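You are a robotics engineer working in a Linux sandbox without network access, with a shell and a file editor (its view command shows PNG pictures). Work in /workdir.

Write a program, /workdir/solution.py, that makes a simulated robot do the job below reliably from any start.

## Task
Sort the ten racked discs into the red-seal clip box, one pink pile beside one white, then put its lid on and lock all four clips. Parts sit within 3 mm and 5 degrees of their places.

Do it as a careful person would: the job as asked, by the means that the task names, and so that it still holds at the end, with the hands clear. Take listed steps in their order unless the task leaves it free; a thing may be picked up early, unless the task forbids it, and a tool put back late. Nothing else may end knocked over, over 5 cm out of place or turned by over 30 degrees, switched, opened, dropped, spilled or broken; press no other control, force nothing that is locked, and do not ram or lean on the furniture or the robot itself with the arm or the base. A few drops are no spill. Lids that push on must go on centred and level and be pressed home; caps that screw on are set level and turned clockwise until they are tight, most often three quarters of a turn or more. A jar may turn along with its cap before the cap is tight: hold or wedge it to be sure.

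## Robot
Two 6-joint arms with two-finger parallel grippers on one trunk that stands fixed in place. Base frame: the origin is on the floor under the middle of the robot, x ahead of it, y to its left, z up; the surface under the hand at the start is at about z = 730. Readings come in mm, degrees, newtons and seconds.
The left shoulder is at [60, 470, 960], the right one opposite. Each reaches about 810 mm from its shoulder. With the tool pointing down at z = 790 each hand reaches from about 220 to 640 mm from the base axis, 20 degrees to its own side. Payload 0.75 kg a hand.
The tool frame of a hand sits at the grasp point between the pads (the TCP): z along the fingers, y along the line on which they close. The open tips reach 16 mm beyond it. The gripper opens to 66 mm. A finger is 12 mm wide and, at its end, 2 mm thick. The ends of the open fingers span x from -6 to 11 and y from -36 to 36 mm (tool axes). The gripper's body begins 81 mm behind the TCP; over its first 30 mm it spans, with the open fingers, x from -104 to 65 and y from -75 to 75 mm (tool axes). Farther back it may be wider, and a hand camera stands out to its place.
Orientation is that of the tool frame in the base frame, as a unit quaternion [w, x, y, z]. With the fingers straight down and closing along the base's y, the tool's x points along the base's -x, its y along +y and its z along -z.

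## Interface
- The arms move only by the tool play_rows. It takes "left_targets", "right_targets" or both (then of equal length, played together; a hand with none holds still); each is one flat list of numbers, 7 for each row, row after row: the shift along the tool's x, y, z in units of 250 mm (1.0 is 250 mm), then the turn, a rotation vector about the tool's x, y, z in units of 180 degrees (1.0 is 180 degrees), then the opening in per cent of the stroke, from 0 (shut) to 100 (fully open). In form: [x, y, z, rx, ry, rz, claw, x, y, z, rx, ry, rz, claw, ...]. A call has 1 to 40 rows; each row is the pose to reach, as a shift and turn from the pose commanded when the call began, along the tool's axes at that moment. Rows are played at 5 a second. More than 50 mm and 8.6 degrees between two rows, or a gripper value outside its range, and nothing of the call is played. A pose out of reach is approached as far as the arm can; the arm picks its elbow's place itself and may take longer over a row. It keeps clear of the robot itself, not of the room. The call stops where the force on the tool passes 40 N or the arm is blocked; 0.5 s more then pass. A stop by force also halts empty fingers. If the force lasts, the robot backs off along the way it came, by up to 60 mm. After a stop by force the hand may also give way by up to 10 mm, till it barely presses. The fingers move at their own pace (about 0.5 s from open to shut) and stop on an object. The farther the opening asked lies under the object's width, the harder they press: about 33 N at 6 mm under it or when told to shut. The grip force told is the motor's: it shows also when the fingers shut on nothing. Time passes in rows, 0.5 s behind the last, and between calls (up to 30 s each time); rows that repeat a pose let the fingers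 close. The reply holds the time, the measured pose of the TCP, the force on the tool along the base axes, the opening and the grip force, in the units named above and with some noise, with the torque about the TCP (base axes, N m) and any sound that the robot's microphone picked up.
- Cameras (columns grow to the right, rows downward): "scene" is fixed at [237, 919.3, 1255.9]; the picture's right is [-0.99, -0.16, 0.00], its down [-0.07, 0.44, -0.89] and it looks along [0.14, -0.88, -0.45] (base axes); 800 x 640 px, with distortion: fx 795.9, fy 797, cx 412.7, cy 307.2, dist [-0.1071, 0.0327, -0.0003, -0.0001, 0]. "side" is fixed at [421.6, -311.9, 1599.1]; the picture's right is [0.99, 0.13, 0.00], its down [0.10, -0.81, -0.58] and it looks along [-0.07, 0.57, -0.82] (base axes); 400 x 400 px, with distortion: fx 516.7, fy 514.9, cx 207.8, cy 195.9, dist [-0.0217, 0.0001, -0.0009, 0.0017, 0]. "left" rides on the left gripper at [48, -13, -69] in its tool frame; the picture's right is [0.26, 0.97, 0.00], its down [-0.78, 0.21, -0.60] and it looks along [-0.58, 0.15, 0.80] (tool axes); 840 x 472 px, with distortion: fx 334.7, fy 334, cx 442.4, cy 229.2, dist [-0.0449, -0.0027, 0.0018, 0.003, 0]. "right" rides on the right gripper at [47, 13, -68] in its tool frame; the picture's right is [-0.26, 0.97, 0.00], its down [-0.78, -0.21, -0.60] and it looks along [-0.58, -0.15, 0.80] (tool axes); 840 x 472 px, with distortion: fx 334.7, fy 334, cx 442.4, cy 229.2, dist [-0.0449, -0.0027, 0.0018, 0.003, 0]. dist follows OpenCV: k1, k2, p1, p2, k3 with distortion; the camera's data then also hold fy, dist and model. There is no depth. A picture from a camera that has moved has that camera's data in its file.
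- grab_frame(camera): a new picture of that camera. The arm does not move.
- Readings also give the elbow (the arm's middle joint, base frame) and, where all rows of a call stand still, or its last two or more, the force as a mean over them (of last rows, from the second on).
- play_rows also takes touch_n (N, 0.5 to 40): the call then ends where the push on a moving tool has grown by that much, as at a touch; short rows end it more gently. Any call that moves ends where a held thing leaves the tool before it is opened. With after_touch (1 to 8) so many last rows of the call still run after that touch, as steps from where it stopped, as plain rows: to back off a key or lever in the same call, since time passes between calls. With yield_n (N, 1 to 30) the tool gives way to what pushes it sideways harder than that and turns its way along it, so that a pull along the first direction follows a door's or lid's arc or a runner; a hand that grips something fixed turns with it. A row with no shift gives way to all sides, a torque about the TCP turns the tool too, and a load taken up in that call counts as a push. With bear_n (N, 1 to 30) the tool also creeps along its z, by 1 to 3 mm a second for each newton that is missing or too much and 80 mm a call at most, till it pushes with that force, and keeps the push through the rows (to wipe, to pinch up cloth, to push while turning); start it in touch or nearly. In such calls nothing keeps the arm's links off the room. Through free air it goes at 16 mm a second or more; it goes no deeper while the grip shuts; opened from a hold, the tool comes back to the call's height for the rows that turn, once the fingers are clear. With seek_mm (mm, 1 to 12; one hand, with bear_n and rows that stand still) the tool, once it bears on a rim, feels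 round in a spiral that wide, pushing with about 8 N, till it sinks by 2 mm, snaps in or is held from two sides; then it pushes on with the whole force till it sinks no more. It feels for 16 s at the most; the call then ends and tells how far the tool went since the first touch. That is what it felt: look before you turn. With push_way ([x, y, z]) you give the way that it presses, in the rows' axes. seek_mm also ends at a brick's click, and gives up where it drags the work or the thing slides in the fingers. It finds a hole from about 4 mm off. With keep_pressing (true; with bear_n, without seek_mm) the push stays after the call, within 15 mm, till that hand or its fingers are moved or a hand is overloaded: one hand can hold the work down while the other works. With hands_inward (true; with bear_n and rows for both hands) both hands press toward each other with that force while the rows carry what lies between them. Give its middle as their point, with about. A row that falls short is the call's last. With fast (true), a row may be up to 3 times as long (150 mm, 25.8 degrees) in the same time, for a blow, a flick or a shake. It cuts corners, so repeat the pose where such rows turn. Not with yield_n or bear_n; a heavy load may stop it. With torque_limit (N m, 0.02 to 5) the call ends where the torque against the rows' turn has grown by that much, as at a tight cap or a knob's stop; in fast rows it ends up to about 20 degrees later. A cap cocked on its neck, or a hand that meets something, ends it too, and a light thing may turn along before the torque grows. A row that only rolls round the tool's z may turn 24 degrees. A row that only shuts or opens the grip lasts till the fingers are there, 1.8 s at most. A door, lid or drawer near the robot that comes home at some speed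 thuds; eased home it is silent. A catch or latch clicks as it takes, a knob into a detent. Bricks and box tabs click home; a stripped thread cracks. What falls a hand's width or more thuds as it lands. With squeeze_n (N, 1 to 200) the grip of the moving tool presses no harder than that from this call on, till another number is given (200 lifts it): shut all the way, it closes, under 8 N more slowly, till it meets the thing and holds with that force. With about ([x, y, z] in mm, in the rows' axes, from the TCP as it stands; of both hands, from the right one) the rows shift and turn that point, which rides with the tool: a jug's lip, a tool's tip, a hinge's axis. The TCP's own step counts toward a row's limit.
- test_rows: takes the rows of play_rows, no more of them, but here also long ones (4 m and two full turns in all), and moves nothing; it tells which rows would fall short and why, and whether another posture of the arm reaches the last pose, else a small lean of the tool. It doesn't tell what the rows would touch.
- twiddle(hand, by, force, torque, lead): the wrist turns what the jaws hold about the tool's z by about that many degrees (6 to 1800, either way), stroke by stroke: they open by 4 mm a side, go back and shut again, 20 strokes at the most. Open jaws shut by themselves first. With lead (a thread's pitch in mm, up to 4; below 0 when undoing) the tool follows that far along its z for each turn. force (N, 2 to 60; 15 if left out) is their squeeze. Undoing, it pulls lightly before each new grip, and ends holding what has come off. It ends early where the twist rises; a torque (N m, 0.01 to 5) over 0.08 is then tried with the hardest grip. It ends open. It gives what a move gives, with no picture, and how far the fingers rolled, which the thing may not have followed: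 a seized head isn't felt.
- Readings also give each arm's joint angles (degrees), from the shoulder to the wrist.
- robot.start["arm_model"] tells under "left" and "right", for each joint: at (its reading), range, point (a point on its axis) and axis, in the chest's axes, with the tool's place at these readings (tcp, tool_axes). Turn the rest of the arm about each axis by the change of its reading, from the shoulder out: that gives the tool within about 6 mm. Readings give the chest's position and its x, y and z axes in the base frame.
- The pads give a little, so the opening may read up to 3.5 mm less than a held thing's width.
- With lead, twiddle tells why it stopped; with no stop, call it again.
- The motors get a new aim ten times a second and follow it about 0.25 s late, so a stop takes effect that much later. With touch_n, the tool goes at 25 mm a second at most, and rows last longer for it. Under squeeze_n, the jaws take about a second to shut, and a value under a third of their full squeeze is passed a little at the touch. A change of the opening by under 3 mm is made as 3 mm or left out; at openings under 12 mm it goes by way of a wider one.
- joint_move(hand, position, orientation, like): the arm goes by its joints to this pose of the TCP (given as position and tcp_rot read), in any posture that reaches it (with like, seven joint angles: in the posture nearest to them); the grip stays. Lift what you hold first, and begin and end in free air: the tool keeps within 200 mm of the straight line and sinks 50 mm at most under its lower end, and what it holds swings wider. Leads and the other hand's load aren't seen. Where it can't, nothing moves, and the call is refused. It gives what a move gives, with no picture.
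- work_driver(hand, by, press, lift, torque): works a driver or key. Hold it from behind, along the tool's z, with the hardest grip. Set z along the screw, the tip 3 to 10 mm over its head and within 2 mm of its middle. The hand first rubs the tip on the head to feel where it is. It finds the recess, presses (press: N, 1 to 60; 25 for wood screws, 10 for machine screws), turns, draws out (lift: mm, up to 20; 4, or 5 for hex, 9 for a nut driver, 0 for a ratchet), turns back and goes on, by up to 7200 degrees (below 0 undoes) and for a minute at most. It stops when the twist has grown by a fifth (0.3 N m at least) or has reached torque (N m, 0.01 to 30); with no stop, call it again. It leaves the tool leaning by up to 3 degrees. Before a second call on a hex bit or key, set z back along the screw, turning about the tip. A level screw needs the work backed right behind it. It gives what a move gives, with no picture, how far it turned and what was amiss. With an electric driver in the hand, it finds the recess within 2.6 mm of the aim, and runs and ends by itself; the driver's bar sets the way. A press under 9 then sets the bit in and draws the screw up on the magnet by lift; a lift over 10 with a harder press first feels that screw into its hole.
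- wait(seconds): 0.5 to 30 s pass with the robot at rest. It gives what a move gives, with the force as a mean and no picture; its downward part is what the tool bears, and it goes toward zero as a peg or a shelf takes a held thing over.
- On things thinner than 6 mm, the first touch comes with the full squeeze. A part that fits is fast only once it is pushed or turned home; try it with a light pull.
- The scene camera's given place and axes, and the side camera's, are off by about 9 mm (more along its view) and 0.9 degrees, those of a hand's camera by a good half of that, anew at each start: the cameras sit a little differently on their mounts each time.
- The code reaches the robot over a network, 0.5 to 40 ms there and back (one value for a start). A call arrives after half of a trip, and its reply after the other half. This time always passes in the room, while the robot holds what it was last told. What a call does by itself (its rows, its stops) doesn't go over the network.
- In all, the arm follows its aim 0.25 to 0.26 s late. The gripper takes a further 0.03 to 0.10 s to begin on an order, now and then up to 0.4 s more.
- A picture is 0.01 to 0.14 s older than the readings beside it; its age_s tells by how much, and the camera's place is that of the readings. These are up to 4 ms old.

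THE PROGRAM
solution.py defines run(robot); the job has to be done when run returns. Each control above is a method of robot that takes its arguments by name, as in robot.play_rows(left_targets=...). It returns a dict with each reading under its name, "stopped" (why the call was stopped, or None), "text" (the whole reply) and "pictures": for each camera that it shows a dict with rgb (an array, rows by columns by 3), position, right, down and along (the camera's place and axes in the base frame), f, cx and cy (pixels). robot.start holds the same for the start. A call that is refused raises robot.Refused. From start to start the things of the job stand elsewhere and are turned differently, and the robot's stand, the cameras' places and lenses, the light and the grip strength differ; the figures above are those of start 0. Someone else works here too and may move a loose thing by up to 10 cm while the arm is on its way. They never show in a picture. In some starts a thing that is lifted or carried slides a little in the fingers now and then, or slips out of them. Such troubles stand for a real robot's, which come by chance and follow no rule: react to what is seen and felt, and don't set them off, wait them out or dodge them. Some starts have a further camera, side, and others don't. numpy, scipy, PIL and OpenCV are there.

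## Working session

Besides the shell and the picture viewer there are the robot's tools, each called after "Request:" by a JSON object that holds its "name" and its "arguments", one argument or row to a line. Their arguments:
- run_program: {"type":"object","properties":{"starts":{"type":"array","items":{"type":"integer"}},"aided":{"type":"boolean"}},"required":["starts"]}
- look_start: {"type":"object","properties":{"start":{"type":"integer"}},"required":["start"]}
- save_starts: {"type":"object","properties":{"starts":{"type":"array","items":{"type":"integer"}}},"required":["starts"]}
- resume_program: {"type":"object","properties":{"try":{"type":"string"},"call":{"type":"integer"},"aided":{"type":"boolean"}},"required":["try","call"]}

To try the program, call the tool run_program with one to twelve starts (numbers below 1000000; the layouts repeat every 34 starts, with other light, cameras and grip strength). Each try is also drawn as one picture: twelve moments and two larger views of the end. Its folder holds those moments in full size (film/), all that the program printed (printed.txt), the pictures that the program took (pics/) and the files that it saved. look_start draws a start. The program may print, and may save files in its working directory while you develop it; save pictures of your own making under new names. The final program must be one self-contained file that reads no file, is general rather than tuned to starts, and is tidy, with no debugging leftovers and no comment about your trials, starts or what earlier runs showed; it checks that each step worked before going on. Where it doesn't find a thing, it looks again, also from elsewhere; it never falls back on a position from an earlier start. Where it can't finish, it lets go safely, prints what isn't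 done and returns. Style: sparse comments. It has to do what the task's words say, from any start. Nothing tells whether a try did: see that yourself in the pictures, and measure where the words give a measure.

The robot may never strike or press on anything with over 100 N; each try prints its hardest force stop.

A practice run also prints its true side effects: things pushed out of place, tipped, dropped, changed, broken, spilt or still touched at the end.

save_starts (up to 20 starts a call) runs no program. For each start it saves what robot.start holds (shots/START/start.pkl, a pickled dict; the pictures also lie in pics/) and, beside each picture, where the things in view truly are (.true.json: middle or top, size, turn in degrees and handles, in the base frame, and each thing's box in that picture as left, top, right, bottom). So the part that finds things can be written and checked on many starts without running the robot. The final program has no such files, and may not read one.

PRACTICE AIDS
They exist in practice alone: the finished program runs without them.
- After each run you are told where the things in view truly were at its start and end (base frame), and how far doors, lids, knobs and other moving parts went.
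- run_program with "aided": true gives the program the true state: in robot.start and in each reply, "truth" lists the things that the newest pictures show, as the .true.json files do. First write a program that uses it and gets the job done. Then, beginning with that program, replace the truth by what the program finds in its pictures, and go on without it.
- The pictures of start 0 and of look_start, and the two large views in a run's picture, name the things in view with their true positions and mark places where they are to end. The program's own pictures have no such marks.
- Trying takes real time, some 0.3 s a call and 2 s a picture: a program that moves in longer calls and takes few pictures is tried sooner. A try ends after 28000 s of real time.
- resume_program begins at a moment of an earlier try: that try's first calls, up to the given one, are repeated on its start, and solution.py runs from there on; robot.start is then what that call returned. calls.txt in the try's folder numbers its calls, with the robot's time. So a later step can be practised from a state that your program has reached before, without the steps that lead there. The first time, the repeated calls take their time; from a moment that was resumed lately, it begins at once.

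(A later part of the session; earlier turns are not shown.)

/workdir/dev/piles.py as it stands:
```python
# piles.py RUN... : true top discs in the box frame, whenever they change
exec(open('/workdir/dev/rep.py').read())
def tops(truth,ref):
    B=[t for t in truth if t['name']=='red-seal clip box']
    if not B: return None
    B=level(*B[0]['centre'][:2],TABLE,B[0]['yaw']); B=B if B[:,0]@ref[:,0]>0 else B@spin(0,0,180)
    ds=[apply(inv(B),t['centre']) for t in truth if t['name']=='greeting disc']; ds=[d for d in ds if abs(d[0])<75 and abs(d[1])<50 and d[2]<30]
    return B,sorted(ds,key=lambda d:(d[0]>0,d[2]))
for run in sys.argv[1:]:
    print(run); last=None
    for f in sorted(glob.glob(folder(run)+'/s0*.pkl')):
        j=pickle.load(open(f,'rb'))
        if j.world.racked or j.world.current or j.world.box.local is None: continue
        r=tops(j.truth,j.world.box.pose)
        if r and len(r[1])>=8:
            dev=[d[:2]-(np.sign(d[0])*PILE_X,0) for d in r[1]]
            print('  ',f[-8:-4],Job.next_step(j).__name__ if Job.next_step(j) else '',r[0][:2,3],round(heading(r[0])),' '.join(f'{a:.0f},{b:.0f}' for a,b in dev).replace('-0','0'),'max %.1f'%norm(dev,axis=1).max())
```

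```bash
cd /workdir; cat dev/src/00_head.py dev/src/40_plan.py dev/src/50_robot.py
```

```text
"""Sort the racked discs into the clip box, put its lid on and lock the clips.

Lengths are in mm, angles in degrees, poses are 4 x 4 matrices.
"""
import contextlib
import itertools

import cv2
import numpy as np
from scipy.linalg import block_diag
from scipy.ndimage import maximum_filter1d
from scipy.spatial import ConvexHull, distance_matrix
from scipy.spatial.transform import Rotation

inv, norm = np.linalg.inv, np.linalg.norm
X, Y, Z = np.eye(3)
RNG = np.random.default_rng(0)
SIDES = ("left", "right")
TABLE, TABLE_EDGE = 730.0, 250.0
BENCH_EDGE, BENCH_TOP, PRESSED = 185.0, 835.0, 25.0

DISC_R, DISC_T, DISC_PITCH = 35.0, 1.2, 1.5
SLOTS = (-72.0, -36.0, 0.0, 36.0, 72.0)
RACK = np.array([41.2, 90.3, 27.5])
DISC_IN_RACK = 45.0
BOX = np.array([79.5, 52.0, 60.0])
BOX_FLOOR = 2.2
PILE_X = 35.3
# The lid's frame lies in the plane of its seal.
LID = np.array([82.5, 55.0])
LID_ON_TABLE, LID_ON_BLOCK, LID_ON_BOX = 7.5, 48.25, 63.6
BLOCK = np.array([45.0, 25.0, 45.0])
HINGE = np.array([83.0, 54.4])
FLAP_HALF, FLAP_LENGTH = (28.7, 52.5), 21.0


class Trouble(Exception):
    """A step could not be done."""


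# ---------------------------------------------------------------- geometry

def turn(v):
    return Rotation.from_rotvec(np.radians(v)).as_matrix()


def rotvec(R):
    return Rotation.from_matrix(R[:3, :3]).as_rotvec(degrees=True)


def pose(R=np.eye(3), p=(0, 0, 0)):
    T = np.eye(4)
    T[:3, :3], T[:3, 3] = R, p
    return T


def shift(x, y, z):
    return pose(p=(x, y, z))


def up(height):
    return shift(0, 0, height)


def spin(x, y, z):
    return pose(turn((x, y, z)))


def twist(v):
    return pose(turn(v[3:]), v[:3])


def untwist(T):
    return np.r_[T[:3, 3], rotvec(T)]


def apply(T, P):
    return np.asarray(P, float) @ T[:3, :3].T + T[:3, 3]


def unit(v):
    return v / (norm(v, axis=-1, keepdims=True) + 1e-12)


def heading(T):
    return np.degrees(np.arctan2(T[1, 0], T[0, 0]))


def level(x, y, z, yaw):
    return pose(turn((0, 0, yaw)), (x, y, z))


def adjoint(T):
    """Turns a small motion of a frame into that of a frame which sits at T in it."""
    back, A = T[:3, :3].T, np.zeros((6, 6))
    A[:3, :3] = A[3:, 3:] = back
    A[:3, 3:] = back @ np.radians(np.cross(np.eye(3), T[:3, 3])).T
    return A


def blend(A, B, t):
    R = A[:3, :3] @ turn(t * rotvec(inv(A) @ B))
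    return pose(R, A[:3, 3] + t * (B[:3, 3] - A[:3, 3]))


def gap(A, B):
    return norm(A[:3, 3] - B[:3, 3]), norm(rotvec(inv(A) @ B))


def grid(*axes):
    return np.stack(np.meshgrid(*axes, indexing="ij"), -1).reshape(-1, len(axes)).astype(float)


def circle(radius, count):
    a = np.radians((np.arange(count) + 0.5) * 360 / count)
    return radius * np.c_[np.cos(a), 0 * a, np.sin(a)]


DOWN = spin(0, 180, 0)


# ---------------------------------------------------------------- planning

class Solid:
    """A convex part that rides with the tool, and the extra room it should be given."""

    def __init__(self, points, room):
        hull = ConvexHull(points)
        self.points, self.room = hull.points[hull.vertices], room
        self.planes = np.unique(hull.equations.round(4), axis=0)

    def distance(self, P):
        return (P @ self.planes[:, :3].T + self.planes[:, 3]).max(1).min()


FINGER = [Solid(FINGER_HULLS[0], 0), Solid(np.vstack([FINGER_HULLS[1], grid((-28, 24), (2, 30), (-81,))]), 1)]
PALM = [Solid(grid((-22, 22), (-75, 75), (-111, -81)), 6),
        Solid(grid((-38, 38), (-36, 36), (-235, -111)), 6),
        Solid(np.vstack([grid((-125, -90), (-23, 23), (-150, -93)), grid((-20,), (-23, 23), (-150, -110))]), 6),
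        Solid(grid((20, 68), (-30, 30), (-100, -62)), 4)]
LID_SHAPE = np.vstack([grid((-1, 1), (-1, 1), (-7.5, 3)) * (*half, 1) for half in
                       (LID, (HINGE[0] + FLAP_LENGTH, FLAP_HALF[0]), (FLAP_HALF[1], HINGE[1] + FLAP_LENGTH))])
DISC_SHAPE = np.vstack([circle(DISC_R, 12) + Y, circle(DISC_R, 12) - Y])


def border(hx, hy, z, step):
    xs, ys = (np.linspace(-h, h, int(2 * h / step) + 2) for h in (hx, hy))
    return np.vstack([grid(xs, (-hy, hy), (z,)), grid((-hx, hx), ys, (z,))])


CLOUDS = {"rack": np.vstack([border(RACK[0] - d, RACK[1], RACK[2], 9) for d in (0, 20)]),
          "box": np.vstack([border(79, 51.5, 60, 5), border(74.4, 46.9, 60, 4), border(73.8, 46.3, 42, 9)]),
          "lid": np.vstack([border(*LID, 3, 7), border(HINGE[0] + FLAP_LENGTH, FLAP_HALF[0] - 8, 3, 9),
                            border(FLAP_HALF[1] - 10, HINGE[1] + FLAP_LENGTH, 3, 9)]),
          "block": border(*BLOCK, 7),
          "turret": np.vstack([apply(up(z) @ spin(90, 0, 0), circle(r, 40))
                               for z, r in ((-120, 100), *((z, 78) for z in range(-105, 61, 15)))]),
          "disc": np.vstack([circle(DISC_R, 40), circle(22, 14)])}


class Room:
    """What a hand must keep clear of, as the world stands now."""

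    def __init__(self, world, skip=(), held=None, pressing=False):
        # The robot keeps its commands clear of its base, and a command that presses lies well below the hand.
        self.bench_top = BENCH_TOP + PRESSED * pressing
        clouds = [grid((BENCH_EDGE,), np.arange(-500, 600, 10), (self.bench_top,))]
        clouds += [arm.shoulder + CLOUDS["turret"] for arm in world.arms.values()]
        clouds += [apply(t.pose, CLOUDS[t.kind]) for t in world.loose
                   if t.local is not None and not isinstance(t.parent, Arm) and t not in skip]
        clouds += [apply(T, CLOUDS["disc"]) for disc, T in world.standing()
                   if disc is not world.current or not isinstance(world.disc.parent, Arm)]
        if world.block_pose is not None:
            clouds.append(apply(world.block_pose, CLOUDS["block"]))
        self.points, self.to_wall = np.vstack(clouds), -inv(world.wall.pose)[0]
        racks = [rack.pose[1, 3] for rack in world.racks if rack.local is not None]
        self.sides = np.add(sorted(racks) if len(racks) == 2 else (-200, 370), (-100, 100))
        self.load = []
        if held is not None:
            self.load = [Solid(apply(held.local, LID_SHAPE if held.kind == "lid" else DISC_SHAPE), 0)]

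    def clearance(self, T, opening):
        P = apply(inv(T), self.points)
        P = np.vstack([P[norm(P - (0, 0, -60), axis=1) < 230], (0, 0, 999)])
        least = np.inf
        for solids, sign, out in ((PALM + self.load, 1, 0), (FINGER, 1, opening / 2), (FINGER, -1, opening / 2)):
            mirror = np.array([1, sign, 1])
            for solid in solids:
                x, y, z = apply(T, (solid.points + out * Y) * mirror).T
                # Cords and fittings may hang on the wall to either side of the work.
                fittings = np.minimum(abs(y - np.clip(y, *self.sides)), 40)
                wall = self.to_wall[0] * x + self.to_wall[1] * y + self.to_wall[3] - fittings
                fixed = np.min([z - TABLE, wall, np.maximum(x - BENCH_EDGE, z - self.bench_top)])
                least = min(least, min(fixed, solid.distance(P * mirror - out * Y)) - solid.room)
        return least


def crowded(world, thing):
    """Whether a rack, or the lid with the box under it, all but touches something else."""
    own = apply(thing.pose, CLOUDS["box" if thing is world.lid else "rack"])[:, :2]
    others = [apply(t.pose, CLOUDS[t.kind]) for t in world.loose if t is not thing and t.parent is None]
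    others = np.vstack([*others, apply(world.block_pose, CLOUDS["block"])])
    return own[:, 0].min() < BENCH_EDGE + 4 or distance_matrix(own, others[:, :2]).min() < 6


def strain(arm, q):
    """How awkward a posture is, and how far it lies from the present one."""
    near_limit = np.maximum(14 - np.minimum(q - JOINT_LOW, JOINT_HIGH - q), 0).sum()
    return 0.5 * near_limit + 0.02 * abs(q[3]) + 0.01 * abs(q[5]) + 0.008 * abs(q - arm.joints).sum()


def choose(arm, room, options, opening, need=2.0, ample=10.0):
    """The best of (cost, poses, plan) options that the arm reaches with room to spare: (cost, plan) or None."""
    ranked = []
    for cost, poses, plan in options:
        postures = []
        for T in poses:
            postures.append(arm.aim(T))
            if not arm.reaches(postures[-1]):
                break
        else:
            if abs(np.diff(postures, axis=0)).max(initial=0) < 60:
                cost += max(strain(arm, q) for q in postures) + arm.whim * RNG.random()
                ranked.append((cost, poses, plan))
    best = None
    for cost, poses, plan in sorted(ranked, key=lambda option: option[0]):
        if best and cost >= best[0]:
            break
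        clearance = np.inf
        for T, width in zip(poses, np.broadcast_to(opening, len(poses))):
            clearance = min(clearance, room.clearance(T, width))
            if clearance < need:
                break
        cost += 10 * max(ample - clearance, 0) / (ample - need)
        if clearance >= need and (best is None or cost < best[0]):
            best = cost, plan
    return best


def joint_path(arm, a, b, step=36.0):
    middle = arm.forward((a + b) / 2)
    length, angle = np.add(gap(arm.forward(a), middle), gap(middle, arm.forward(b)))
    n = int(max(2, np.ceil(length / step), np.ceil(angle / 6.5), np.ceil(abs(b - a).max() / 9)))
    return [a + (b - a) * i / n for i in range(1, n + 1)]


def lifted(arm, T, height, inward):
    """A pose raised by this height, and drawn toward the shoulder by a share of it."""
    return shift(*height * (Z + inward * unit((arm.shoulder - T[:3, 3]) * (1, 1, 0)))) @ T


def raised(arm, q, height):
    return np.clip(arm.inverse(lifted(arm, arm.forward(q), height, 0.4)), JOINT_LOW, JOINT_HIGH)


def route(arm, room, goal, opening):
    """A path of readings to the goal, as low and direct as leaves room on the way."""
    start = arm.joints
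    ends = [room.clearance(arm.true_pose(q), opening) for q in (start, goal)]
    best = None
    for first, last in ((0, 0), (40, 0), (0, 40), (40, 40), (90, 40), (40, 90), (90, 90), (150, 150), (230, 230)):
        stations = [start] + [raised(arm, q, h) for q, h in ((start, first), (goal, last)) if h] + [goal]
        path = [q for a, b in zip(stations, stations[1:]) for q in joint_path(arm, a, b)]
        spare = min(room.clearance(arm.true_pose(q), opening)
                    - min(24, ends[0] - 2 + 2 * (i + 1), ends[1] - 2 + 2 * (len(path) - 1 - i))
                    for i, q in enumerate(path))
        if spare >= 0:
            return path
        if best is None or spare > best[0]:
            best = spare, path
    if best[0] < -14:
        raise Trouble("no clear way for the arm")
    return best[1]


def sighting(R, mount, target, distance, aside):
    """The tool's pose, turned by R, at which its camera sees the target clear of the fingers."""
    return pose(R, target - R @ (mount[:3, 3] * (1, 0, 1) + distance * unit(np.array([-0.36, aside, 1]))))


# ------------------------------------------------------- moving and looking

class Body:
    """Moves the arms and takes pictures, keeping the world estimate up to date."""

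    def __init__(self, robot):
        self.robot = robot
        self.arms = {side: Arm(side, robot.start) for side in SIDES}
        self.world = World(self.arms, View("scene", robot.start["pictures"]["scene"]))
        self.parked = set()
        self.clicks = self.snaps = 0
        self.lost = True

    def take(self, reply):
        self.clicks += reply["text"].count("click")
        self.snaps += reply["text"].count("snap")
        for arm in self.arms.values():
            before = arm.joints
            arm.read(reply)
            self.world.travelled(arm, arm.joints - before)

    def send(self, arm, commands, openings, pressing=False):
        """Plays joint commands; raises Trouble if the arm was stopped or fell short."""
        self.parked.discard(arm)
        try:
            reply = self.robot.play_rows(**{arm.side + "_targets": arm.rows(commands, openings)})
        except self.robot.Refused as refusal:
            raise Trouble(f"a move was refused ({refusal})") from None
        self.take(reply)
        arm.command, arm.asked = commands[-1], openings[-1]
        if "left the tool" in (reply["stopped"] or ""):
            self.lose(self.held(arm))
        resting = arm.joints - arm.lags(arm.joints).mean(0)
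        length, angle = gap(arm.forward(resting), arm.forward(arm.command))
        if reply["stopped"] or "out of reach" in reply["text"] or (not pressing and (length > 22 or angle > 7)):
            arm.command, arm.in_step = arm.joints if reply["stopped"] else resting, False
            raise Trouble(f"the {arm.side} arm did not get there ({reply['stopped'] or 'it fell short'})")

    def push(self, arm, commands, openings):
        """Plays commands that lie beyond what the tool touches."""
        rows = [(q, opening) for a, b, opening in zip([arm.command, *commands], commands, openings)
                for q in dense(arm, [a, b])]
        self.send(arm, *zip(*rows), pressing=True)

    def lift_off(self, arm, poses):
        """Ends a press briskly, and goes on through these poses."""
        commands = [arm.bearing(T, 0 * Z) for T in (arm.pose, *poses)]
        self.push(arm, [0.4 * arm.command + 0.6 * commands[0], *commands[1:]], [arm.asked] * len(commands))

    def resync(self, arm):
        """In free air, gives an absolute command, so that later rows start from a known pose."""
        command = arm.joints - arm.lags(arm.joints).mean(0)
        T = arm.forward(command)
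        x, y, z, w = Rotation.from_matrix(T[:3, :3]).as_quat().tolist()
        try:
            self.take(self.robot.joint_move(hand=arm.side, position=T[:3, 3].tolist(), orientation=[w, x, y, z]))
        except self.robot.Refused:
            return
        arm.command, arm.in_step = command, True

    def follow(self, arm, path, opening=None, rest=1):
        """Leads an arm along a path of readings."""
        commands = arm.commands(path)
        commands = dense(arm, [arm.command] + commands) + commands[-1:] * rest
        for i in range(0, len(commands), 40):
            part = commands[i:i + 40]
            self.send(arm, part, [arm.asked if opening is None else opening] * len(part))

    def straight(self, arm, *goals, step=12.0, **options):
        """Moves the tool straight through true poses, step mm a row."""
        path = []
        for start, goal in zip((arm.pose, *goals), goals):
            length, angle = gap(start, goal)
            n = int(max(1, np.ceil(length / step), np.ceil(angle / min(6, step / 2))))
            path += [arm.aim(blend(start, goal, i / n)) for i in range(1, n + 1)]
        if any(abs(b - a).max() > 35 or b[2] < 5 for a, b in zip([arm.joints] + path, path)):
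            raise Trouble("a straight move is out of the arm's reach")
        self.follow(arm, path, **options)

    def rise(self, arm, height, **options):
        """Lifts the tool straight up, or a little inward where the arm is nearly stretched."""
        self.straight(arm, lifted(arm, arm.pose, height, 0.15 * arm.stretched), **options)

    def nudge(self, arm, goal, within=0.6, tries=3):
        """Brings the tool to a true pose nearby, in free air, learning the joints' lag on the way."""
        for _ in range(tries):
            before, wanted = arm.joints, arm.aim(goal)
            if norm(apply(arm.pose, TIP) - apply(goal, TIP)) < within and gap(arm.pose, goal)[1] < min(within, 0.6):
                return
            self.straight(arm, goal, step=6, rest=2)
            miss = np.clip(arm.joints - wanted, -0.6, 0.6) * (abs(wanted - before) > 0.03)
            share = np.where(wanted > before, [[0.8], [0.2]], [[0.2], [0.8]])
            arm.trim = np.clip(arm.trim + share * miss, -1.2, 1.2)

    def grip(self, arm, opening, rows=3):
        self.send(arm, [arm.command] * rows, [opening] * rows)

    def held(self, arm):
        return next((t for t in (self.world.disc, self.world.lid) if t.parent is arm), None)

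    def lose(self, thing):
        """Notes that a thing has slipped out of the fingers."""
        world = self.world
        if thing is world.disc:
            world.drop_disc()
        elif thing is world.lid:
            world.place(thing, level(*thing.pose[:2, 3], TABLE + LID_ON_TABLE, heading(thing.pose)), 10 * RESTING)
            self.lost = True

    def room(self, arm, skip=()):
        return Room(self.world, skip, self.held(arm))

    def travel(self, arm, goal, opening=None):
        """Takes the tool to a true pose round whatever is in the way, the other arm parked."""
        for other in self.arms.values():
            if other is not arm:
                self.park(other)
        self.go(arm, goal, opening)

    def go(self, arm, goal, opening=None):
        if not arm.in_step:
            self.resync(arm)
        wide = max(arm.opening, opening or 0)
        path = route(arm, self.room(arm), arm.aim(goal), wide)
        last = path[-1] - path[-2]
        self.follow(arm, path[:-1] + [path[-1] - share * last for share in (0.4, 0.12, 0)], opening, rest=2)

    def park(self, arm):
        if arm not in self.parked:
            self.go(arm, shift(250, arm.shoulder[1], 1080) @ DOWN)
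            self.parked.add(arm)

    def picture(self, name):
        view = View(name, self.robot.grab_frame(camera=name)["pictures"][name])
        self.world.predict(view)
        for arm in self.arms.values():
            to_camera = inv(view.pose) @ arm.pose
            for hull, sign in itertools.product(FINGER_HULLS, (1, -1)):
                view.hide(apply(to_camera, (hull + arm.opening / 2 * Y) * (1, sign, 1)))
            if arm.side != name:
                for solid in PALM:
                    view.hide(apply(to_camera, solid.points))
                joints = (arm.shoulder - 100 * Z, arm.shoulder, arm.elbow(arm.joints), apply(arm.pose, -HAND * Z))
                for ends in zip(joints, joints[1:]):
                    view.hide(apply(inv(view.pose), np.vstack([end + grid(*[(-35, 35)] * 3) for end in ends])))
        return view


def dense(arm, commands):
    """Fills in commands so that no row is too long; the first is left out."""
    out = []
    for a, b in zip(commands, commands[1:]):
        length, angle = gap(arm.forward(a), arm.forward(b))
        n = int(max(1, np.ceil(length / 44), np.ceil(angle / 7.8)))
        out += [b] if n == 1 else dense(arm, [a + (b - a) * i / n for i in range(n + 1)])
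    return out
```

```bash
cd /workdir; cat dev/src/20_arm.py; cat dev/rep.py; cat dev/clipaid.py; ls runs | tail -30
```

```text
# -------------------------------------------------------------------- arms

UPPER, FORE, HAND, KINK = np.hypot(300, 60), 300.0, 200.0, np.degrees(np.arctan2(60, 300))
STROKE = 66.0
JOINT_LOW = np.array([-170, -95, 22, -165, 14, -166])
JOINT_HIGH = np.array([170, 72 + KINK, 160, 165, 118, 166])
JOINT_MIDDLE = np.array([0, 30, 90, 0, 60, 0])
STIFFNESS = np.array([67, 250, 230, 30, 50, 8.0])
# Errors of the readings: joint offsets, joint gains, a shift of the tool, and a rest that varies with posture.
REST_DOUBT = np.array([0.07, 0.06, 0.07, 0.14, 0.14, 0.14])
ARM_DOUBT = np.r_[1.8, 1.2, 1.5, 3.5, 4.0, 3.0, [0.7] * 6, 0.7, 0.7, 3.0, REST_DOUBT]


def about(axis, angle):
    c, s = np.cos(np.radians(angle)), np.sin(np.radians(angle))
    return np.array([[c, 0, s], [0, 1, 0], [-s, 0, c]] if axis == "y" else [[c, -s, 0], [s, c, 0], [0, 0, 1]])


class Arm:
    """Kinematics of one arm, and what is known of how it differs from its readings."""

    def __init__(self, side, start):
        self.side = side
        self.shoulder = np.add(start["chest position"], start["arm_model"][side]["point"][1])
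        self.read(start)
        self.command = self.joints.copy()
        self.asked = self.opening
        self.given_mount = inv(self.forward(self.joints)) @ View(side, start["pictures"][side]).given
        self.error = np.zeros(len(ARM_DOUBT))
        self.trim = np.zeros((2, 6))
        self.in_step = False
        self.whim = 0.0

    def read(self, reply):
        w, x, y, z = reply[self.side + "_tcp_rot"]
        T = pose(Rotation.from_quat([x, y, z, w]).as_matrix(), reply[self.side + "_position"])
        self.joints = self.inverse(T)
        self.opening = reply[self.side + "_gripper_width"]
        self.force = np.array(reply[self.side + "_wrist_force"])

    def elbow(self, q):
        return self.shoulder + about("z", q[0]) @ about("y", q[1])[:, 2] * UPPER

    def forward(self, q):
        R = about("z", q[0]) @ about("y", q[1] + q[2])
        wrist = self.elbow(q) + R[:, 2] * FORE
        R = R @ about("z", q[3]) @ about("y", q[4]) @ about("z", q[5])
        return pose(R, wrist + R[:, 2] * HAND)

    def inverse(self, T):
        """Joint angles with the elbow up; out of reach, those of the stretched arm."""
        w = T[:3, 3] - T[:3, 2] * HAND - self.shoulder
        waist, out = np.degrees(np.arctan2(w[1], w[0])), np.hypot(w[0], w[1])
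        bend = np.arccos(np.clip((w @ w - UPPER ** 2 - FORE ** 2) / (2 * UPPER * FORE), -1, 1))
        lean = np.arctan2(out, w[2]) - np.arctan2(FORE * np.sin(bend), UPPER + FORE * np.cos(bend))
        M = (about("z", waist) @ about("y", np.degrees(lean + bend))).T @ T[:3, :3]
        return np.r_[waist, np.degrees([lean, bend, np.arctan2(M[1, 2], M[0, 2]),
                                        np.arccos(np.clip(M[2, 2], -1, 1)), np.arctan2(M[2, 1], -M[2, 0])])]

    def true_joints(self, q, error):
        return q + error[:6] + error[6:12] * np.radians(q - JOINT_MIDDLE) + error[15:]

    def true_pose(self, q):
        return self.forward(self.true_joints(q, self.error)) @ shift(*self.error[12:15])

    @property
    def pose(self):
        return self.true_pose(self.joints)

    @property
    def stretched(self):
        return self.joints[2] < JOINT_LOW[2]

    def locate(self, change):
        """The tool's true pose with a change to the errors, and how it varies with them."""
        error = self.error + change
        q, end = self.true_joints(self.joints, error), shift(*error[12:15])
        T = self.forward(q) @ end
        J = np.array([untwist(inv(T) @ self.forward(q + 0.01 * e) @ end) / 0.01 for e in np.eye(6)]).T
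        return T, np.c_[J, J * np.radians(self.joints - JOINT_MIDDLE), np.eye(6, 3), J]

    def aim(self, T):
        """The readings at which the tool truly has pose T."""
        q = wanted = self.inverse(T @ shift(*-self.error[12:15]))
        for _ in range(2):
            q = q + wanted - self.true_joints(q, self.error)
        return q

    def reaches(self, q):
        return bool((q > JOINT_LOW).all() and (q < JOINT_HIGH).all())

    def bearing(self, T, force):
        """The command at which the fingertips, held up at pose T, press with this force."""
        q = self.aim(T)
        at = apply(self.forward(q), TIP)
        J = np.array([apply(self.forward(q + 0.01 * e), TIP) - at for e in np.eye(6)]) / np.radians(10)
        return q - self.lags(q).mean(0) + np.degrees(J @ force / STIFFNESS)

    def lags(self, q):
        """How far each joint rests from its command after turning forward, and after turning back."""
        def energy(q):
            T = self.forward(q)
            return 1.2 * self.elbow(q)[2] + 0.5 * apply(T, (0, 0, -HAND))[2] + 0.9 * apply(T, (-8, 0, -110))[2]

        rest = energy(q)
        load = np.array([rest - energy(q + 0.01 * e) for e in np.eye(6)]) / np.radians(0.01) / 300
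        middle = np.array([0, 0.22, 0.16, 0, -0.05, 0]) + load * (0, 0.31, 0.21, 2.6, 1.5, 0)
        play = np.array([0.17, 0.4, 0.5, 0.25, 0.27, 0.2]) + load * (0, 0.13, 0, 0, 0, 0)
        return np.array([middle - play, middle + play]) + self.trim

    def commands(self, path):
        """Commands that lead the sticky joints along a path of readings."""
        q, command, out = self.joints.copy(), self.command.copy(), []
        for i, goal in enumerate(path):
            if i % 4 == 0 or i == len(path) - 1:
                lags = self.lags(goal)
            moves = abs(goal - q) > 0.03
            command = np.where(moves, goal - np.where(goal > q, lags[0], lags[1]), command)
            q = np.where(moves, goal, q)
            out.append(command)
        return out

    def rows(self, commands, openings):
        home = inv(self.forward(self.command))
        rows = []
        for q, opening in zip(commands, openings):
            step = untwist(home @ self.forward(q))
            rows += [*step[:3] / 250, *step[3:] / 180, np.clip(100 * opening / STROKE, 0, 100)]
        return [float(v) for v in rows]
import os,tempfile
exec(open('/workdir/dev/load.py').read())
_d=os.getcwd(); os.chdir(tempfile.mkdtemp()); exec(open('/workdir/dev/aid.py').read()); os.chdir(_d); E=type('E',(Dbg,),{}); _register()
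class Replay:
    def __init__(s,run,j): s.files=sorted((f for f in glob.glob(run+'/pics/*.png') if '/000_' not in f),key=lambda f:int(f.split('/')[-1].split('_')[0])); s.pic=j.pic; s.n=0; s.things=j.truth
    def grab_frame(s,camera):
        f=s.files[s.pic]; s.pic+=1; assert camera in f,f
        p=json.load(open(f[:-3]+'json')); p['rgb']=cv2.imread(f)[:,:,::-1]; s.file=f
        return {'pictures':{camera:p}}
def folder(run): return glob.glob(f'/workdir/runs/{run}' if '_' in str(run) else f'/workdir/runs/{run:03d}_*')[0]
def at(run,n):
    run=folder(run); j=pickle.load(open(f'{run}/l{n:04d}.pkl','rb')); j.robot=Replay(run,j)
    side=j.robot.files[j.pic].split('_')[-1][:-4]
    return j,j.arms.get(side)
def step(run,n): return pickle.load(open(f'{folder(run)}/s{n:04d}.pkl','rb'))
def looks(run): return [int(f[-8:-4]) for f in sorted(glob.glob(f'{folder(run)}/l[0-9]*.pkl'))]
def flaps(j): return ' '.join(f"{t['name'][8:11]}{t['now']:.1f}" for t in j.robot.things if 'dot' in t['name'])
def state(j,arm,k,what):
    rep=j.robot.last
    v=j.picture(arm.side); mark(v,j.world,f'v{j.robot.n:04d}'); w=j.world
    F=inv(w.lid.pose@spin(0,0,90*k)@shift(HINGE[k%2],0,0))@arm.pose
    tips=sorted((apply(F,TIP+s*arm.opening/2*Y) for s in(1,-1)),key=lambda p:p[0])
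    log(f'  #{j.robot.n}',what,f"o{arm.opening:.1f} g{rep[arm.side+'_grasp_force']:.0f} f{arm.force@(w.lid.pose@spin(0,0,90*k))[:3,:3]} in{tips[0][::2]} out{tips[1][::2]} roll{np.degrees(np.arcsin(-F[0,2])):.1f}",flaps(j),[(t['centre'],t['tilt']) for t in j.robot.things if t['name'].startswith('red-seal')])


104_start164
104_start165
104_start166
104_start167
104_start168
104_start169
104_start170
104_start171
104_start172
104_start173
104_start174
104_start175
105_start175
106_start157
107_start170
108_start157
109_start156
109_start157
109_start161
109_start164
109_start170
109_start175
110_start153
110_start156
110_start157
110_start161
110_start164
110_start170
110_start175
110_start87
```

```bash
cd /workdir; cat dev/aid.py; cat dev/cliptab.py; cat dev/full.py; cat dev/res.py
```

```text
import re,pickle,time,sys,types,os,traceback
np.set_printoptions(precision=1,suppress=True,linewidth=200)
_m=types.ModuleType('sol'); sys.modules['sol']=_m
def _register():
    for _n,_c in list(globals().items()):
        if isinstance(_c,type) and _c.__module__ in(__name__,'sol','builtins') and _n in('Arm','World','Thing','Disc','Job','Dbg','E','View','Trouble'):
            _c.__module__='sol'; setattr(_m,_n,_c)
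_log=open('log.txt','w',buffering=1)
def log(*a): print(*a,file=_log)
def truth(rep):
    t=rep.get('truth',[]); return t['things'] if isinstance(t,dict) else t
class Proxy:
    def __init__(s,r,n=0): s._r=r; s.n=n; s.t=0; s.pic=0; s.reply=r.start; s.things=[]; s.known={re.sub(r'[-\d.]+','',l)[:25] for l in r.start['text'].split('\n')}
    def __getattr__(s,k):
        a=getattr(s._r,k)
        if k in('start','Refused'): return a
        def call(*x,**kw):
            s.n+=1; rep=a(*x,**kw); s.reply=rep; s.t=rep.get("time_s",s.t)
            if k=='grab_frame': s.things=truth(rep); s.pic+=1
            extra=[l[:200] for l in rep['text'].split('\n') if 'heard' in l or 'out of reach' in l or re.sub(r'[-\d.]+','',l)[:25] not in s.known]
            s.known|={re.sub(r'[-\d.]+','',l)[:25] for l in extra}
            if extra or rep['stopped']: log(f'   #{s.n}',k,rep['stopped'],extra)
            return rep
        return call
def mark(view,world,name,seen=()):
    im=(255*(np.clip(view.rgb[:,:,::-1],0,255)/255.)**.7).astype(np.uint8).copy()
    for t in world.things:
        if t.local is None or not t.tracked: continue
        uv=view.pixels(apply(t.pose,world.outline(view,t).points))
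        for p in uv[view.shows(uv)] if len(uv) else ():
            if abs(p).max()<2000: cv2.circle(im,(int(p[0]*16),int(p[1]*16)),12,(0,255,0) if t in seen else (0,0,255),-1,cv2.LINE_AA,4)
    cv2.imwrite(name+'.jpg',im,[1,88])
def terr(T,t): return np.r_[T[:2,3]-t['centre'][:2],(heading(T)-t['yaw']+90)%180-90]
class Done(Exception): pass
class Dbg(Job):
    def lid_heights(s):
        m=super().lid_heights(); w=s.world; tr={t['name']:t for t in s.robot.things}; B,L=tr.get('red-seal clip box'),tr.get('red-seal lid'); o=''
        if B and L:
            T=level(*B['centre'],B['yaw']); T=T@spin(0,0,180) if T[:,0]@w.lid.pose[:,0]<0 else T
            o=f"true off{apply(inv(T),L['centre'])-(0,0,32)} yaw{(L['yaw']-B['yaw']+90)%180-90} T{L['tilt']} box{B['centre'][:2]} {B['yaw']}"
        if sys._getframe(1).f_code.co_name=='seat_lid': log('  misfit',np.round(abs(m).max(),1),m,o)
        return m
    def shove_lid(s,*a): log('  shove'); super().shove_lid(*a)
    def press_on(s,*a): log('  press'); super().press_on(*a)
    def picture(s,name):
        v=super().picture(name); w=s.world
        if name=='scene' and isinstance(w.lid.parent,Arm):
            import copy
            L=[t for t in s.robot.things if t['name']=='red-seal lid']; B=[t for t in s.robot.things if t['name']=='red-seal clip box']
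            def rel(w):
                if not(L and B): return ''
                return f"err{w.lid.pose[:3,3]-w.box.pose[:3,3]-(np.subtract(L[0]['centre'],B[0]['centre'])+(0,0,31.6))} yaw{(heading(w.lid.pose)-heading(w.box.pose)-L[0]['yaw']+B[0]['yaw']+90)%180-90:.1f} tilt{np.degrees(np.arccos(w.lid.pose[2,2])):.1f} T{L[0]['tilt']}"
            w2=copy.deepcopy(w); r=w2.update(v,w2.loose); log('  SCENE',rel(w),'->',rel(w2),w2.lid.count,w2.lid.visible,w2.lid in r); mark(v,w2,f'w{s.robot.n:04d}',r)
        return v
    most=7; stop_at=None
    def names(s):
        w=s.world; return {w.racks[0]:'r0',w.racks[1]:'r1',w.box:'box',w.lid:'lid',w.disc:'disc',w.piles['pink']:'P',w.piles['white']:'W',w.wall:'wall'}
    def save(s,name):
        r=s.robot; s.robot=None; v=s.__dict__.pop('view',None); s.pic=r.pic; s.truth=r.things; _register(); pickle.dump(s,open(name+'.pkl','wb')); s.robot=r; s.view=v
    def look(s,arm,*a,**k):
        s.save(f'l{s.robot.n+1:04d}')
        s.ln=s.robot.n+1; b=arm.pose; t=time.process_time(); seen=super().look(arm,*a,**k); t=time.process_time()-t; s.report(arm,b,seen,t); return seen
    def watch_disc(s):
        w=s.world; n=s.robot.n+1; th=s.robot.things; b=w.disc.local.copy(); pic=Job.picture; vs=[]
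        def p(name): vs.append(pic(s,name)); return vs[-1]
        s.picture=p; super().watch_disc(); del s.picture
        if not vs: return
        mark(vs[0],w,f'w{n:04d}',[t for t in w.things if t.share>.55]); s.robot.things=th
        log(f'  scene#{n}',' '.join(f'{s.names()[x]}:{x.count}/{x.visible}' for x in [*w.loose,w.disc]),'slide',w.disc.local[:3,3]-b[:3,3])
    def report(s,arm,b,seen,t):
        w=s.world; n=s.ln; mark(s.view,w,f'v{n:04d}',seen); N=s.names()
        o=f'  #{n} {arm.side[0]} t{t:.1f} o{arm.opening:.1f} corr{arm.pose[:3,3]-b[:3,3]} '+' '.join(f"{'' if x in seen else '!'}{N[x]}:{x.count}/{x.visible}" for x in w.things if x.local is not None and x.tracked and (x.visible>=10 or x in seen))
        for x,nm in((w.box,'red-seal clip box'),(w.lid,'red-seal lid')):
            for tr in s.robot.things:
                if tr['name']==nm and x.local is not None and x in seen: o+=f' E{N[x]}{terr(x.pose,tr)}'
        if isinstance(w.disc.parent,Arm): o+=f' held{untwist(w.disc.local)[:4]}'
        B=s.true_box()
        if isinstance(w.disc.parent,Arm) and B is not None and norm(w.disc.pose[:2,3]-B[:2,3])<100:
            e=(inv(w.box.pose)@w.disc.pose)[:3,3]; ds=[apply(inv(B),t['centre']) for t in s.robot.things if t['name']=='greeting disc']
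            if ds: o+=f' inbox{e} err{e-min(ds,key=lambda d:norm(d-e))}'
        if w.disc.parent is w.box and B is not None:
            e=w.disc.local[:3,3]; ds=[(apply(inv(B),t['centre']),t['tilt']) for t in s.robot.things if t['name']=='greeting disc' and 3<t['tilt']<177 and t['centre'][2]<765]
            o+=f' LEAN{e} slope{np.degrees(np.arccos(abs(w.disc.pose[2,1]))):.0f} finger{apply(inv(w.box.pose)@arm.pose,TIP)[1]:.1f} true'+' '.join(f'{p}T{t}' for p,t in ds)
        if isinstance(w.lid.parent,Arm): o+=f' heldlid{w.lid.local[:3,3]} tilt{np.degrees(w.lid.pose[2,:2])}'
        log(o)
    def next_step(s):
        f=super().next_step()
        if f is None: return None
        if f.__name__==s.stop_at: s.save(f's{s.robot.n:04d}'); log('stop',s.robot.n); raise Done()
        def step():
            r=s.robot; s.save(f's{r.n:04d}')
            w=s.world
            log(f'== #{r.n} {f.__name__} t={r.t:.0f} wall={w.wall.pose[0,3]:.0f},{w.wall.pose[1,3]:.0f},{heading(w.wall.pose):.1f},s{w.wall_score:.0f}',' '.join(f'{d.red/max(d.weight,1):.2f}' for d in w.racked+[w.current]*bool(w.current)))
            try: f()
            except Trouble as e:
                log('TROUBLE',e); s.nt=getattr(s,'nt',0)+1
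                if s.nt>=s.most: raise Done()
                raise
            s.after(f.__name__)
        return step
    def true_box(s):
        B=[t for t in s.robot.things if t['name']=='red-seal clip box']
        if not B or s.world.box.local is None: return None
        B=level(*B[0]['centre'][:2],TABLE,B[0]['yaw'])
        return B@spin(0,0,180) if B[:,0]@s.world.box.pose[:,0]<0 else B
    def plan_lay(s,arm,colour,held):
        b=super().plan_lay(arm,colour,held)
        if s.world.disc.parent is arm: log('  plan',colour,b)
        return b
    def after(s,name):
        w=s.world; B=s.true_box()
        if name in('lay_disc','square_pile') and B is not None:
            ds=[(apply(inv(B),t['centre']),t['tilt']) for t in s.robot.things if t['name']=='greeting disc']
            log('  true piles',' '.join(f'{p}'+('' if t in(0,180) else f'T{t}') for p,t in sorted(ds,key=lambda d:(d[0][0]>0,d[0][2])) if abs(p[0])<75 and abs(p[1])<50))
        if name in('lay_disc','square_pile'): log('  est piles',[p.local[:2,3] for p in w.piles.values() if p.local is not None],'ASTRAY'*len(s.astray))
def revive(robot,path):
    _register(); j=pickle.load(open(path,'rb')); j.robot=Proxy(robot,int(path[-8:-4])); return j
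def guarded(f):
    try: f()
    except Done: pass
    except Exception: log(traceback.format_exc()); print(traceback.format_exc()[-900:])
# cliptab.py RUN... : one line per squeeze
exec(open('/workdir/dev/rep.py').read())
exec(open('/workdir/dev/piles.py').read().split('for run in')[0].split('\n',2)[2])
rows=[]
for r in sys.argv[1:]:
  for d in sorted(glob.glob(f'/workdir/runs/{int(r):03d}_*')):
    L=open(d+'/log.txt').read(); T={int(l.split()[0]):(float(l.split()[1]),l.split()[3]) for l in open(d+'/calls.txt') if l[0].isdigit()}
    st=[(int(n),s) for n,s in re.findall(r'== #(\d+) (\w+)',L)]
    for (n,s),(m,_) in zip(st,st[1:]):
        if s!='lock_clip': continue
        a,b=(pickle.load(open(f'{d}/s{x:04d}.pkl','rb')) for x in(n,m))
        ks=[k for k in range(4) if b.tries[k]>a.tries[k]]
        if not ks: continue
        k=ks[0]; ch=[c for c in a.plan_clips() if c[2]==k and c[1].side==b.last.side]; plan=ch[0][3] if ch else None
        seg=L[L.index(f'== #{n} '):L.index(f'== #{m} ')]
        dur=[(T[i][0]-T[i-1][0]) for i in range(n+1,m) if T[i][1]=='play_rows']; i=len(dur)-1-int(np.argmax([x>4 for x in dur[::-1]]))
        looks_=[int(x) for x in re.findall(r'\n  #(\d+) [lr] ',seg)]
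        A,B=tops(a.truth,a.world.box.pose),tops(b.truth,a.world.box.pose)
        if not A or not B or len(A[1])!=len(B[1]): mv=None;sl=-1
        else:
            F=A[0]@spin(0,0,90*k); mv=np.r_[apply(inv(F),B[0][:3,3])[:2],(heading(B[0])-heading(A[0])+90)%180-90]; sl=norm((np.array(A[1])-B[1])[:,:2],axis=1).max()
        o=re.findall(r' o([\d.]+) ',seg)[-1]
        rows.append((sl,f"{d.split('/')[-1][:3]}_{d.split('start')[-1]} #{n} {b.last.side[0]} k{k} {np.array(plan)} extra{len(dur)-i-3} o{o} move{mv} slip{sl:.1f} {'STOP'*('stopped' in seg)}",len(dur)-i-3,k%2,float(o)))
rows.sort(key=lambda r:-r[0])
for r in rows[:14]: print(r[1])
import collections
print(len(rows),sorted(collections.Counter((r[3],r[2]) for r in rows).items()))
print(np.percentile([r[4] for r in rows],[0,10,25,50,75,90,100]))
def run(robot):
    guarded(Dbg(Proxy(robot)).work)
import glob
def run(robot):
    t=robot.start['time_s']; P=robot.start['left_position']; c=[]
    for run_,n in STATES:
        j=revive(robot,f'/workdir/runs/{run_}/s{n:04d}.pkl')
        tt=float(re.search(rf'== #{n} \w+ t=(\d+)',open(f'/workdir/runs/{run_}/log.txt').read()).group(1))
        c.append((abs(tt-t)+norm(j.arms['left'].pose[:3,3]-P)/20,run_,j))
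    _,r,j=min(c,key=lambda c:c[0]); log('resumed',r); j.stop_at=STOP; guarded(j.work)
STOP='lock_clip'
STATES=[('089_start96',479),('089_start109',473),('089_start128',489),('089_start132',479),('089_start147',507),('089_start114',456),('089_start131',584),('089_start87',458)]
```

```bash
cd /workdir; tail -40 runs/110_start87/log.txt | cut -c1-260; grep -h "force" runs/104_*/log.txt | cut -c1-260 | head; ls runs/104_start164 | grep -v '\.pkl\|\.jpg'; head -c 600 runs/104_start164/calls.txt
```

```text
== #0 calibrate t=0 wall=530,0,0.0,s0 0.00 0.00 0.00 0.00 0.00 0.00 0.00 0.00 0.00 0.00
   #2 play_rows None ['left_mean force: [6.98, -6.78, 3.29]', 'right_mean force: [-0.16, 0.05, -0.12]', "left joints allow a turn about the tool's z of: [220.0, -120.0]"]
   #4 grab_frame None ['taken']
== #8 calibrate t=9 wall=530,0,0.0,s0 0.00 0.00 0.00 0.00 0.00 0.00 0.00 0.00 0.00 0.00
   #10 play_rows None ["right joints allow a turn about the tool's z of: [120.0, -220.0]"]
== #16 survey t=18 wall=530,0,0.0,s0 0.00 0.00 0.00 0.00 0.00 0.00 0.00 0.00 0.00 0.00
== #30 next_disc t=45 wall=586,68,-0.3,s11 0.04 0.24 0.20 0.00 0.00 0.21 0.21 0.03 0.20 -0.00
== #44 lay_disc t=66 wall=584,68,-0.2,s11 0.02 0.21 0.02 0.21 0.21 0.21 0.03 0.20 -0.00 0.18
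  plan pink (np.float64(2.4175000777721682), (0, 24, 180))
  true piles [36.2  0.4  3. ]
  est piles [array([36.3,  0.6])] 
== #64 next_disc t=89 wall=584,69,-0.2,s11 0.02 0.21 0.02 0.21 0.21 0.21 0.02 0.20 -0.00
== #77 lay_disc t=104 wall=583,69,-0.1,s11 0.02 0.21 0.21 0.21 0.21 0.02 0.20 -0.00 0.03
  plan white (np.float64(2.5622368988540742), (0, 24, 0))
  est piles [array([35.9,  1.1]), array([-35.8,   0.1])] 
  SCENE  ->  89 140 True
  misfit 2.8 [ 2.8  0.1  2.5 -0.2] true off[-0.1  1.   2. ] yaw0.0 T2 box[318.0, 48.0] -6.0
  shove
   #146 play_rows None ['heard: snap']
  misfit 0.7 [ 0.7  0.4  0.1 -0.3] true off[0. 0. 0.] yaw1.0 T0 box[319.0, 48.0] -7.0
   #161 play_rows None ['heard: click']
   #172 play_rows None ['heard: click']
   #185 play_rows None ['heard: click']
   #196 play_rows None ["left hand out of reach, approached as far as the arm can: row 8 (row 8: the arm would meet the robot's body; short by 3.0 mm and 2.0 degrees)"]
TROUBLE a clip did not click
TROUBLE no arm reaches far enough at the lid
TROUBLE no arm reaches far enough at the lid
TROUBLE no arm reaches far enough at the lid
TROUBLE no arm reaches far enough at the lid
TROUBLE no arm reaches far enough at the lid
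TROUBLE no arm reaches far enough at the lid
TROUBLE no arm reaches far enough at the lid
TROUBLE no arm reaches far enough at the lid
TROUBLE no arm reaches far enough at the lid
TROUBLE no arm reaches far enough at the lid
TROUBLE no arm reaches far enough at the lid
TROUBLE no arm reaches far enough at the lid
TROUBLE no arm reaches far enough at the lid
J now l 1 -48 0 90 0 o0.4 g15 d2 a1 s0.6
FLAP now
   #2 play_rows None ['left_mean force: [7.78, -7.46, 3.51]', 'right_mean force: [-1.32, -0.64, -0.27]', "left joints allow a turn about the tool's z of: [220.0, -120.0]"]
   #582 play_rows stopped in row 11 (left hand): the force on the tool passed its limit at 42 N (the readings are from after the stop); the commanded pose is now the measured one ['heard: click', 'stops so far: 1, the hardest at 42 N', 'stopped in row 11 (left
   #2 play_rows None ['left_mean force: [7.96, -6.03, 2.55]', 'right_mean force: [-6.61, -9.26, -4.71]', "left joints allow a turn about the tool's z of: [220.0, -120.0]"]
   #2 play_rows None ['left_mean force: [7.52, -6.14, 3.71]', 'right_mean force: [-5.11, -6.97, -2.14]', "left joints allow a turn about the tool's z of: [220.0, -120.0]"]
   #2 play_rows None ['left_mean force: [6.06, -4.85, 2.12]', 'right_mean force: [-0.2, -0.24, 0.31]', "left joints allow a turn about the tool's z of: [220.0, -120.0]"]
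   #2 play_rows None ['left_mean force: [8.57, -7.24, 3.84]', 'right_mean force: [5.11, 6.02, 3.52]', "left joints allow a turn about the tool's z of: [220.0, -120.0]"]
   #2 play_rows None ['left_mean force: [7.3, -6.82, 3.28]', 'right_mean force: [0.31, 1.03, 0.77]', "left joints allow a turn about the tool's z of: [220.0, -120.0]"]
   #2 play_rows None ['left_mean force: [7.37, -4.86, 1.51]', 'right_mean force: [3.32, 5.38, 1.57]', "left joints allow a turn about the tool's z of: [220.0, -120.0]"]
   #2 play_rows None ['left_mean force: [7.22, -7.39, 4.11]', 'right_mean force: [-0.39, 0.25, -0.19]', "left joints allow a turn about the tool's z of: [220.0, -120.0]"]
   #2 play_rows None ['left_mean force: [7.5, -7.16, 3.76]', 'right_mean force: [-3.29, -6.41, -4.17]', "left joints allow a turn about the tool's z of: [220.0, -120.0]"]
calls.txt
film
film.png
log.txt
pics
printed.txt
solution.py
1 0.8 s joint_move
2 3.8 s play_rows
3 5.3 s play_rows
4 5.3 s grab_frame
5 6.8 s play_rows
6 6.8 s grab_frame
7 8.4 s play_rows
8 8.4 s grab_frame
9 9.6 s joint_move
10 12.1 s play_rows
11 13.8 s play_rows
12 13.8 s grab_frame
13 15.3 s play_rows
14 15.4 s grab_frame
15 16.9 s play_rows
16 16.9 s grab_frame
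17 20.1 s play_rows
18 22.6 s play_rows
19 22.6 s grab_frame
20 25.5 s play_rows
21 25.5 s grab_frame
22 29.6 s play_rows
23 29.6 s grab_frame
24 32.9 s play_rows
25 32.9 s grab_frame
26 36.5 s play_rows
27 40.4 s play_rows
28 40.4 s grab_frame
29 43.3 s play_rows
30 43.3 s grab_frame
31 4
```

```bash
cd /workdir; cat dev/p13.py; ls runs/110_start87 | head -50
```

```text
class P(Dbg):
    most=99
    def save(s,name): pass
    def report(s,*a): pass
    def state(j):
        for again in (0,1):
            T=j.robot.things; B=[t for t in T if t['name']=='red-seal clip box']
            if B:
                B=B[0]; F=level(*B['centre'],B['yaw']); ds=[p for p in (apply(inv(F),t['centre']) for t in T if t['name']=='greeting disc') if abs(p[0])<70 and abs(p[1])<45]
                if len(ds)>=2: return F,np.array(sorted(ds,key=lambda p:(p[0]>0,p[2])))[:,:2]
            if not again: j.robot.grab_frame(camera='scene')
    def cycle(j,arm,k,plan,V):
        L=j.world.lid.pose; outward=(L@spin(0,0,90*k))[:3,0]
        def stage(outer,inner,press,height=0):
            grip,width=straddle(k,outer,inner,*plan[1:])
            return arm.bearing(up(height)@L@grip,-press*(Z+(12-outer[0])/90*outward)),width
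        st=[stage(FLAP_ARC[0],plan[0],p,h) for p,h in ((0,16),(0,7),(14,0),(18,0))]
        c,w=zip(*st,*(stage(o,plan[0],20) for o in FLAP_ARC[1:]))
        j.push(arm,c+c[-1:]*2,[*w,*w[-1]-np.array([3,6])])
        g=j.robot.reply[arm.side+'_grasp_force']; o=arm.opening
        if V[:3]=='now': j.push(arm,[arm.command],[max(o-1.2,arm.asked)])
        else: j.push(arm,[arm.command],[o+1.8])
        if V[:2]=='r5': j.push(arm,[arm.bearing(shift(*1.5*outward)@arm.pose,-16*Z)]*2,[o+1.8,o+5])
        j.o2=arm.opening-o
        if V[-4:]=='slow':
            T=arm.pose; seq=[(0,12),(0,8),(0,6),(0,4),(0,2),(0,0),(.7,0),(1.5,0),(2.5,0),(4,0),(10,0),(25,0),(35,0)]
            j.push(arm,[arm.bearing(T@up(-h),-f*Z) for h,f in seq],[arm.asked]*len(seq))
        else: j.lift_off(arm,[arm.pose@up(-b) for b in (10,25,35)])
        return g
def probe(robot):
    j=P(Proxy(robot)); w=j.world; res={}
    def go(f):
        try: f()
        except Trouble as e: log('TROUBLE',e); j.withdraw()
    for _ in range(30):
        if sum(j.counts.values())>=2: break
        go(j.next_step())
    for _ in range(20):
        if j.lid_on and not j.open_clips: break
        go(j.survey if j.lost else j.lay_lid if isinstance(w.lid.parent,Arm) else j.lock_clip if j.lid_on else j.seat_lid if j.lid_laid or j.snaps else j.pick_lid)
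    n=0; V=''; home=w.lid.pose[:3,3].copy(); t0=time.time()
    for visit in range(VISITS):
        j.open_clips={0,1,2,3}; j.tries=[0]*4; ch=[c for c in j.plan_clips() if c[0]<20]
        if not ch: break
        _,arm,k,plan=min(ch,key=lambda c:c[0]/2+RNG.uniform(0,8)-(w.lid.pose[:3,3]-home)@(w.lid.pose@spin(0,0,90*c[2]))[:3,0]); j.last=arm
        grip,width=straddle(k,FLAP_ARC[0],*plan); goal=lambda h=45: up(h)@w.lid.pose@grip
        try:
            j.arrive(arm,goal,w.lid,width); prev=j.state()
            for _ in range(len(VS)):
                V=VS[n%len(VS)]; n+=1
                j.straight(arm,goal(24),step=10,opening=width); j.nudge(arm,goal(24),tries=2)
                w.doubt(w.lid,4*RESTING); g=j.cycle(arm,k,plan,V); seen=j.look(arm); now=j.state()
                if prev and now and len(prev[1])==len(now[1]):
                    d,a=gap(prev[0],now[0]); log('J',V,arm.side[0],k,*np.round(plan),'o%.1f'%j.o2,'g%.0f d%.0f a%.0f s%.1f'%(g,d,a,norm(now[1]-prev[1],axis=1).max()))
                prev=now
                if any(t['now']<80 for t in j.robot.things if 'dot' in t['name'] and 'now' in t): log('FLAP',V); return
                if w.lid not in seen: break
            n+=1
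        except Trouble as e: log('TROUBLE',V,e); j.withdraw()
        go(lambda: j.lost and j.survey())
VS=['now','nowslow','r2','r5','r5slow']; VISITS=36
def run(robot):
    guarded(lambda:probe(robot))
calls.txt
film
film.png
log.txt
pics
printed.txt
solution.py
w0122.jpg
```

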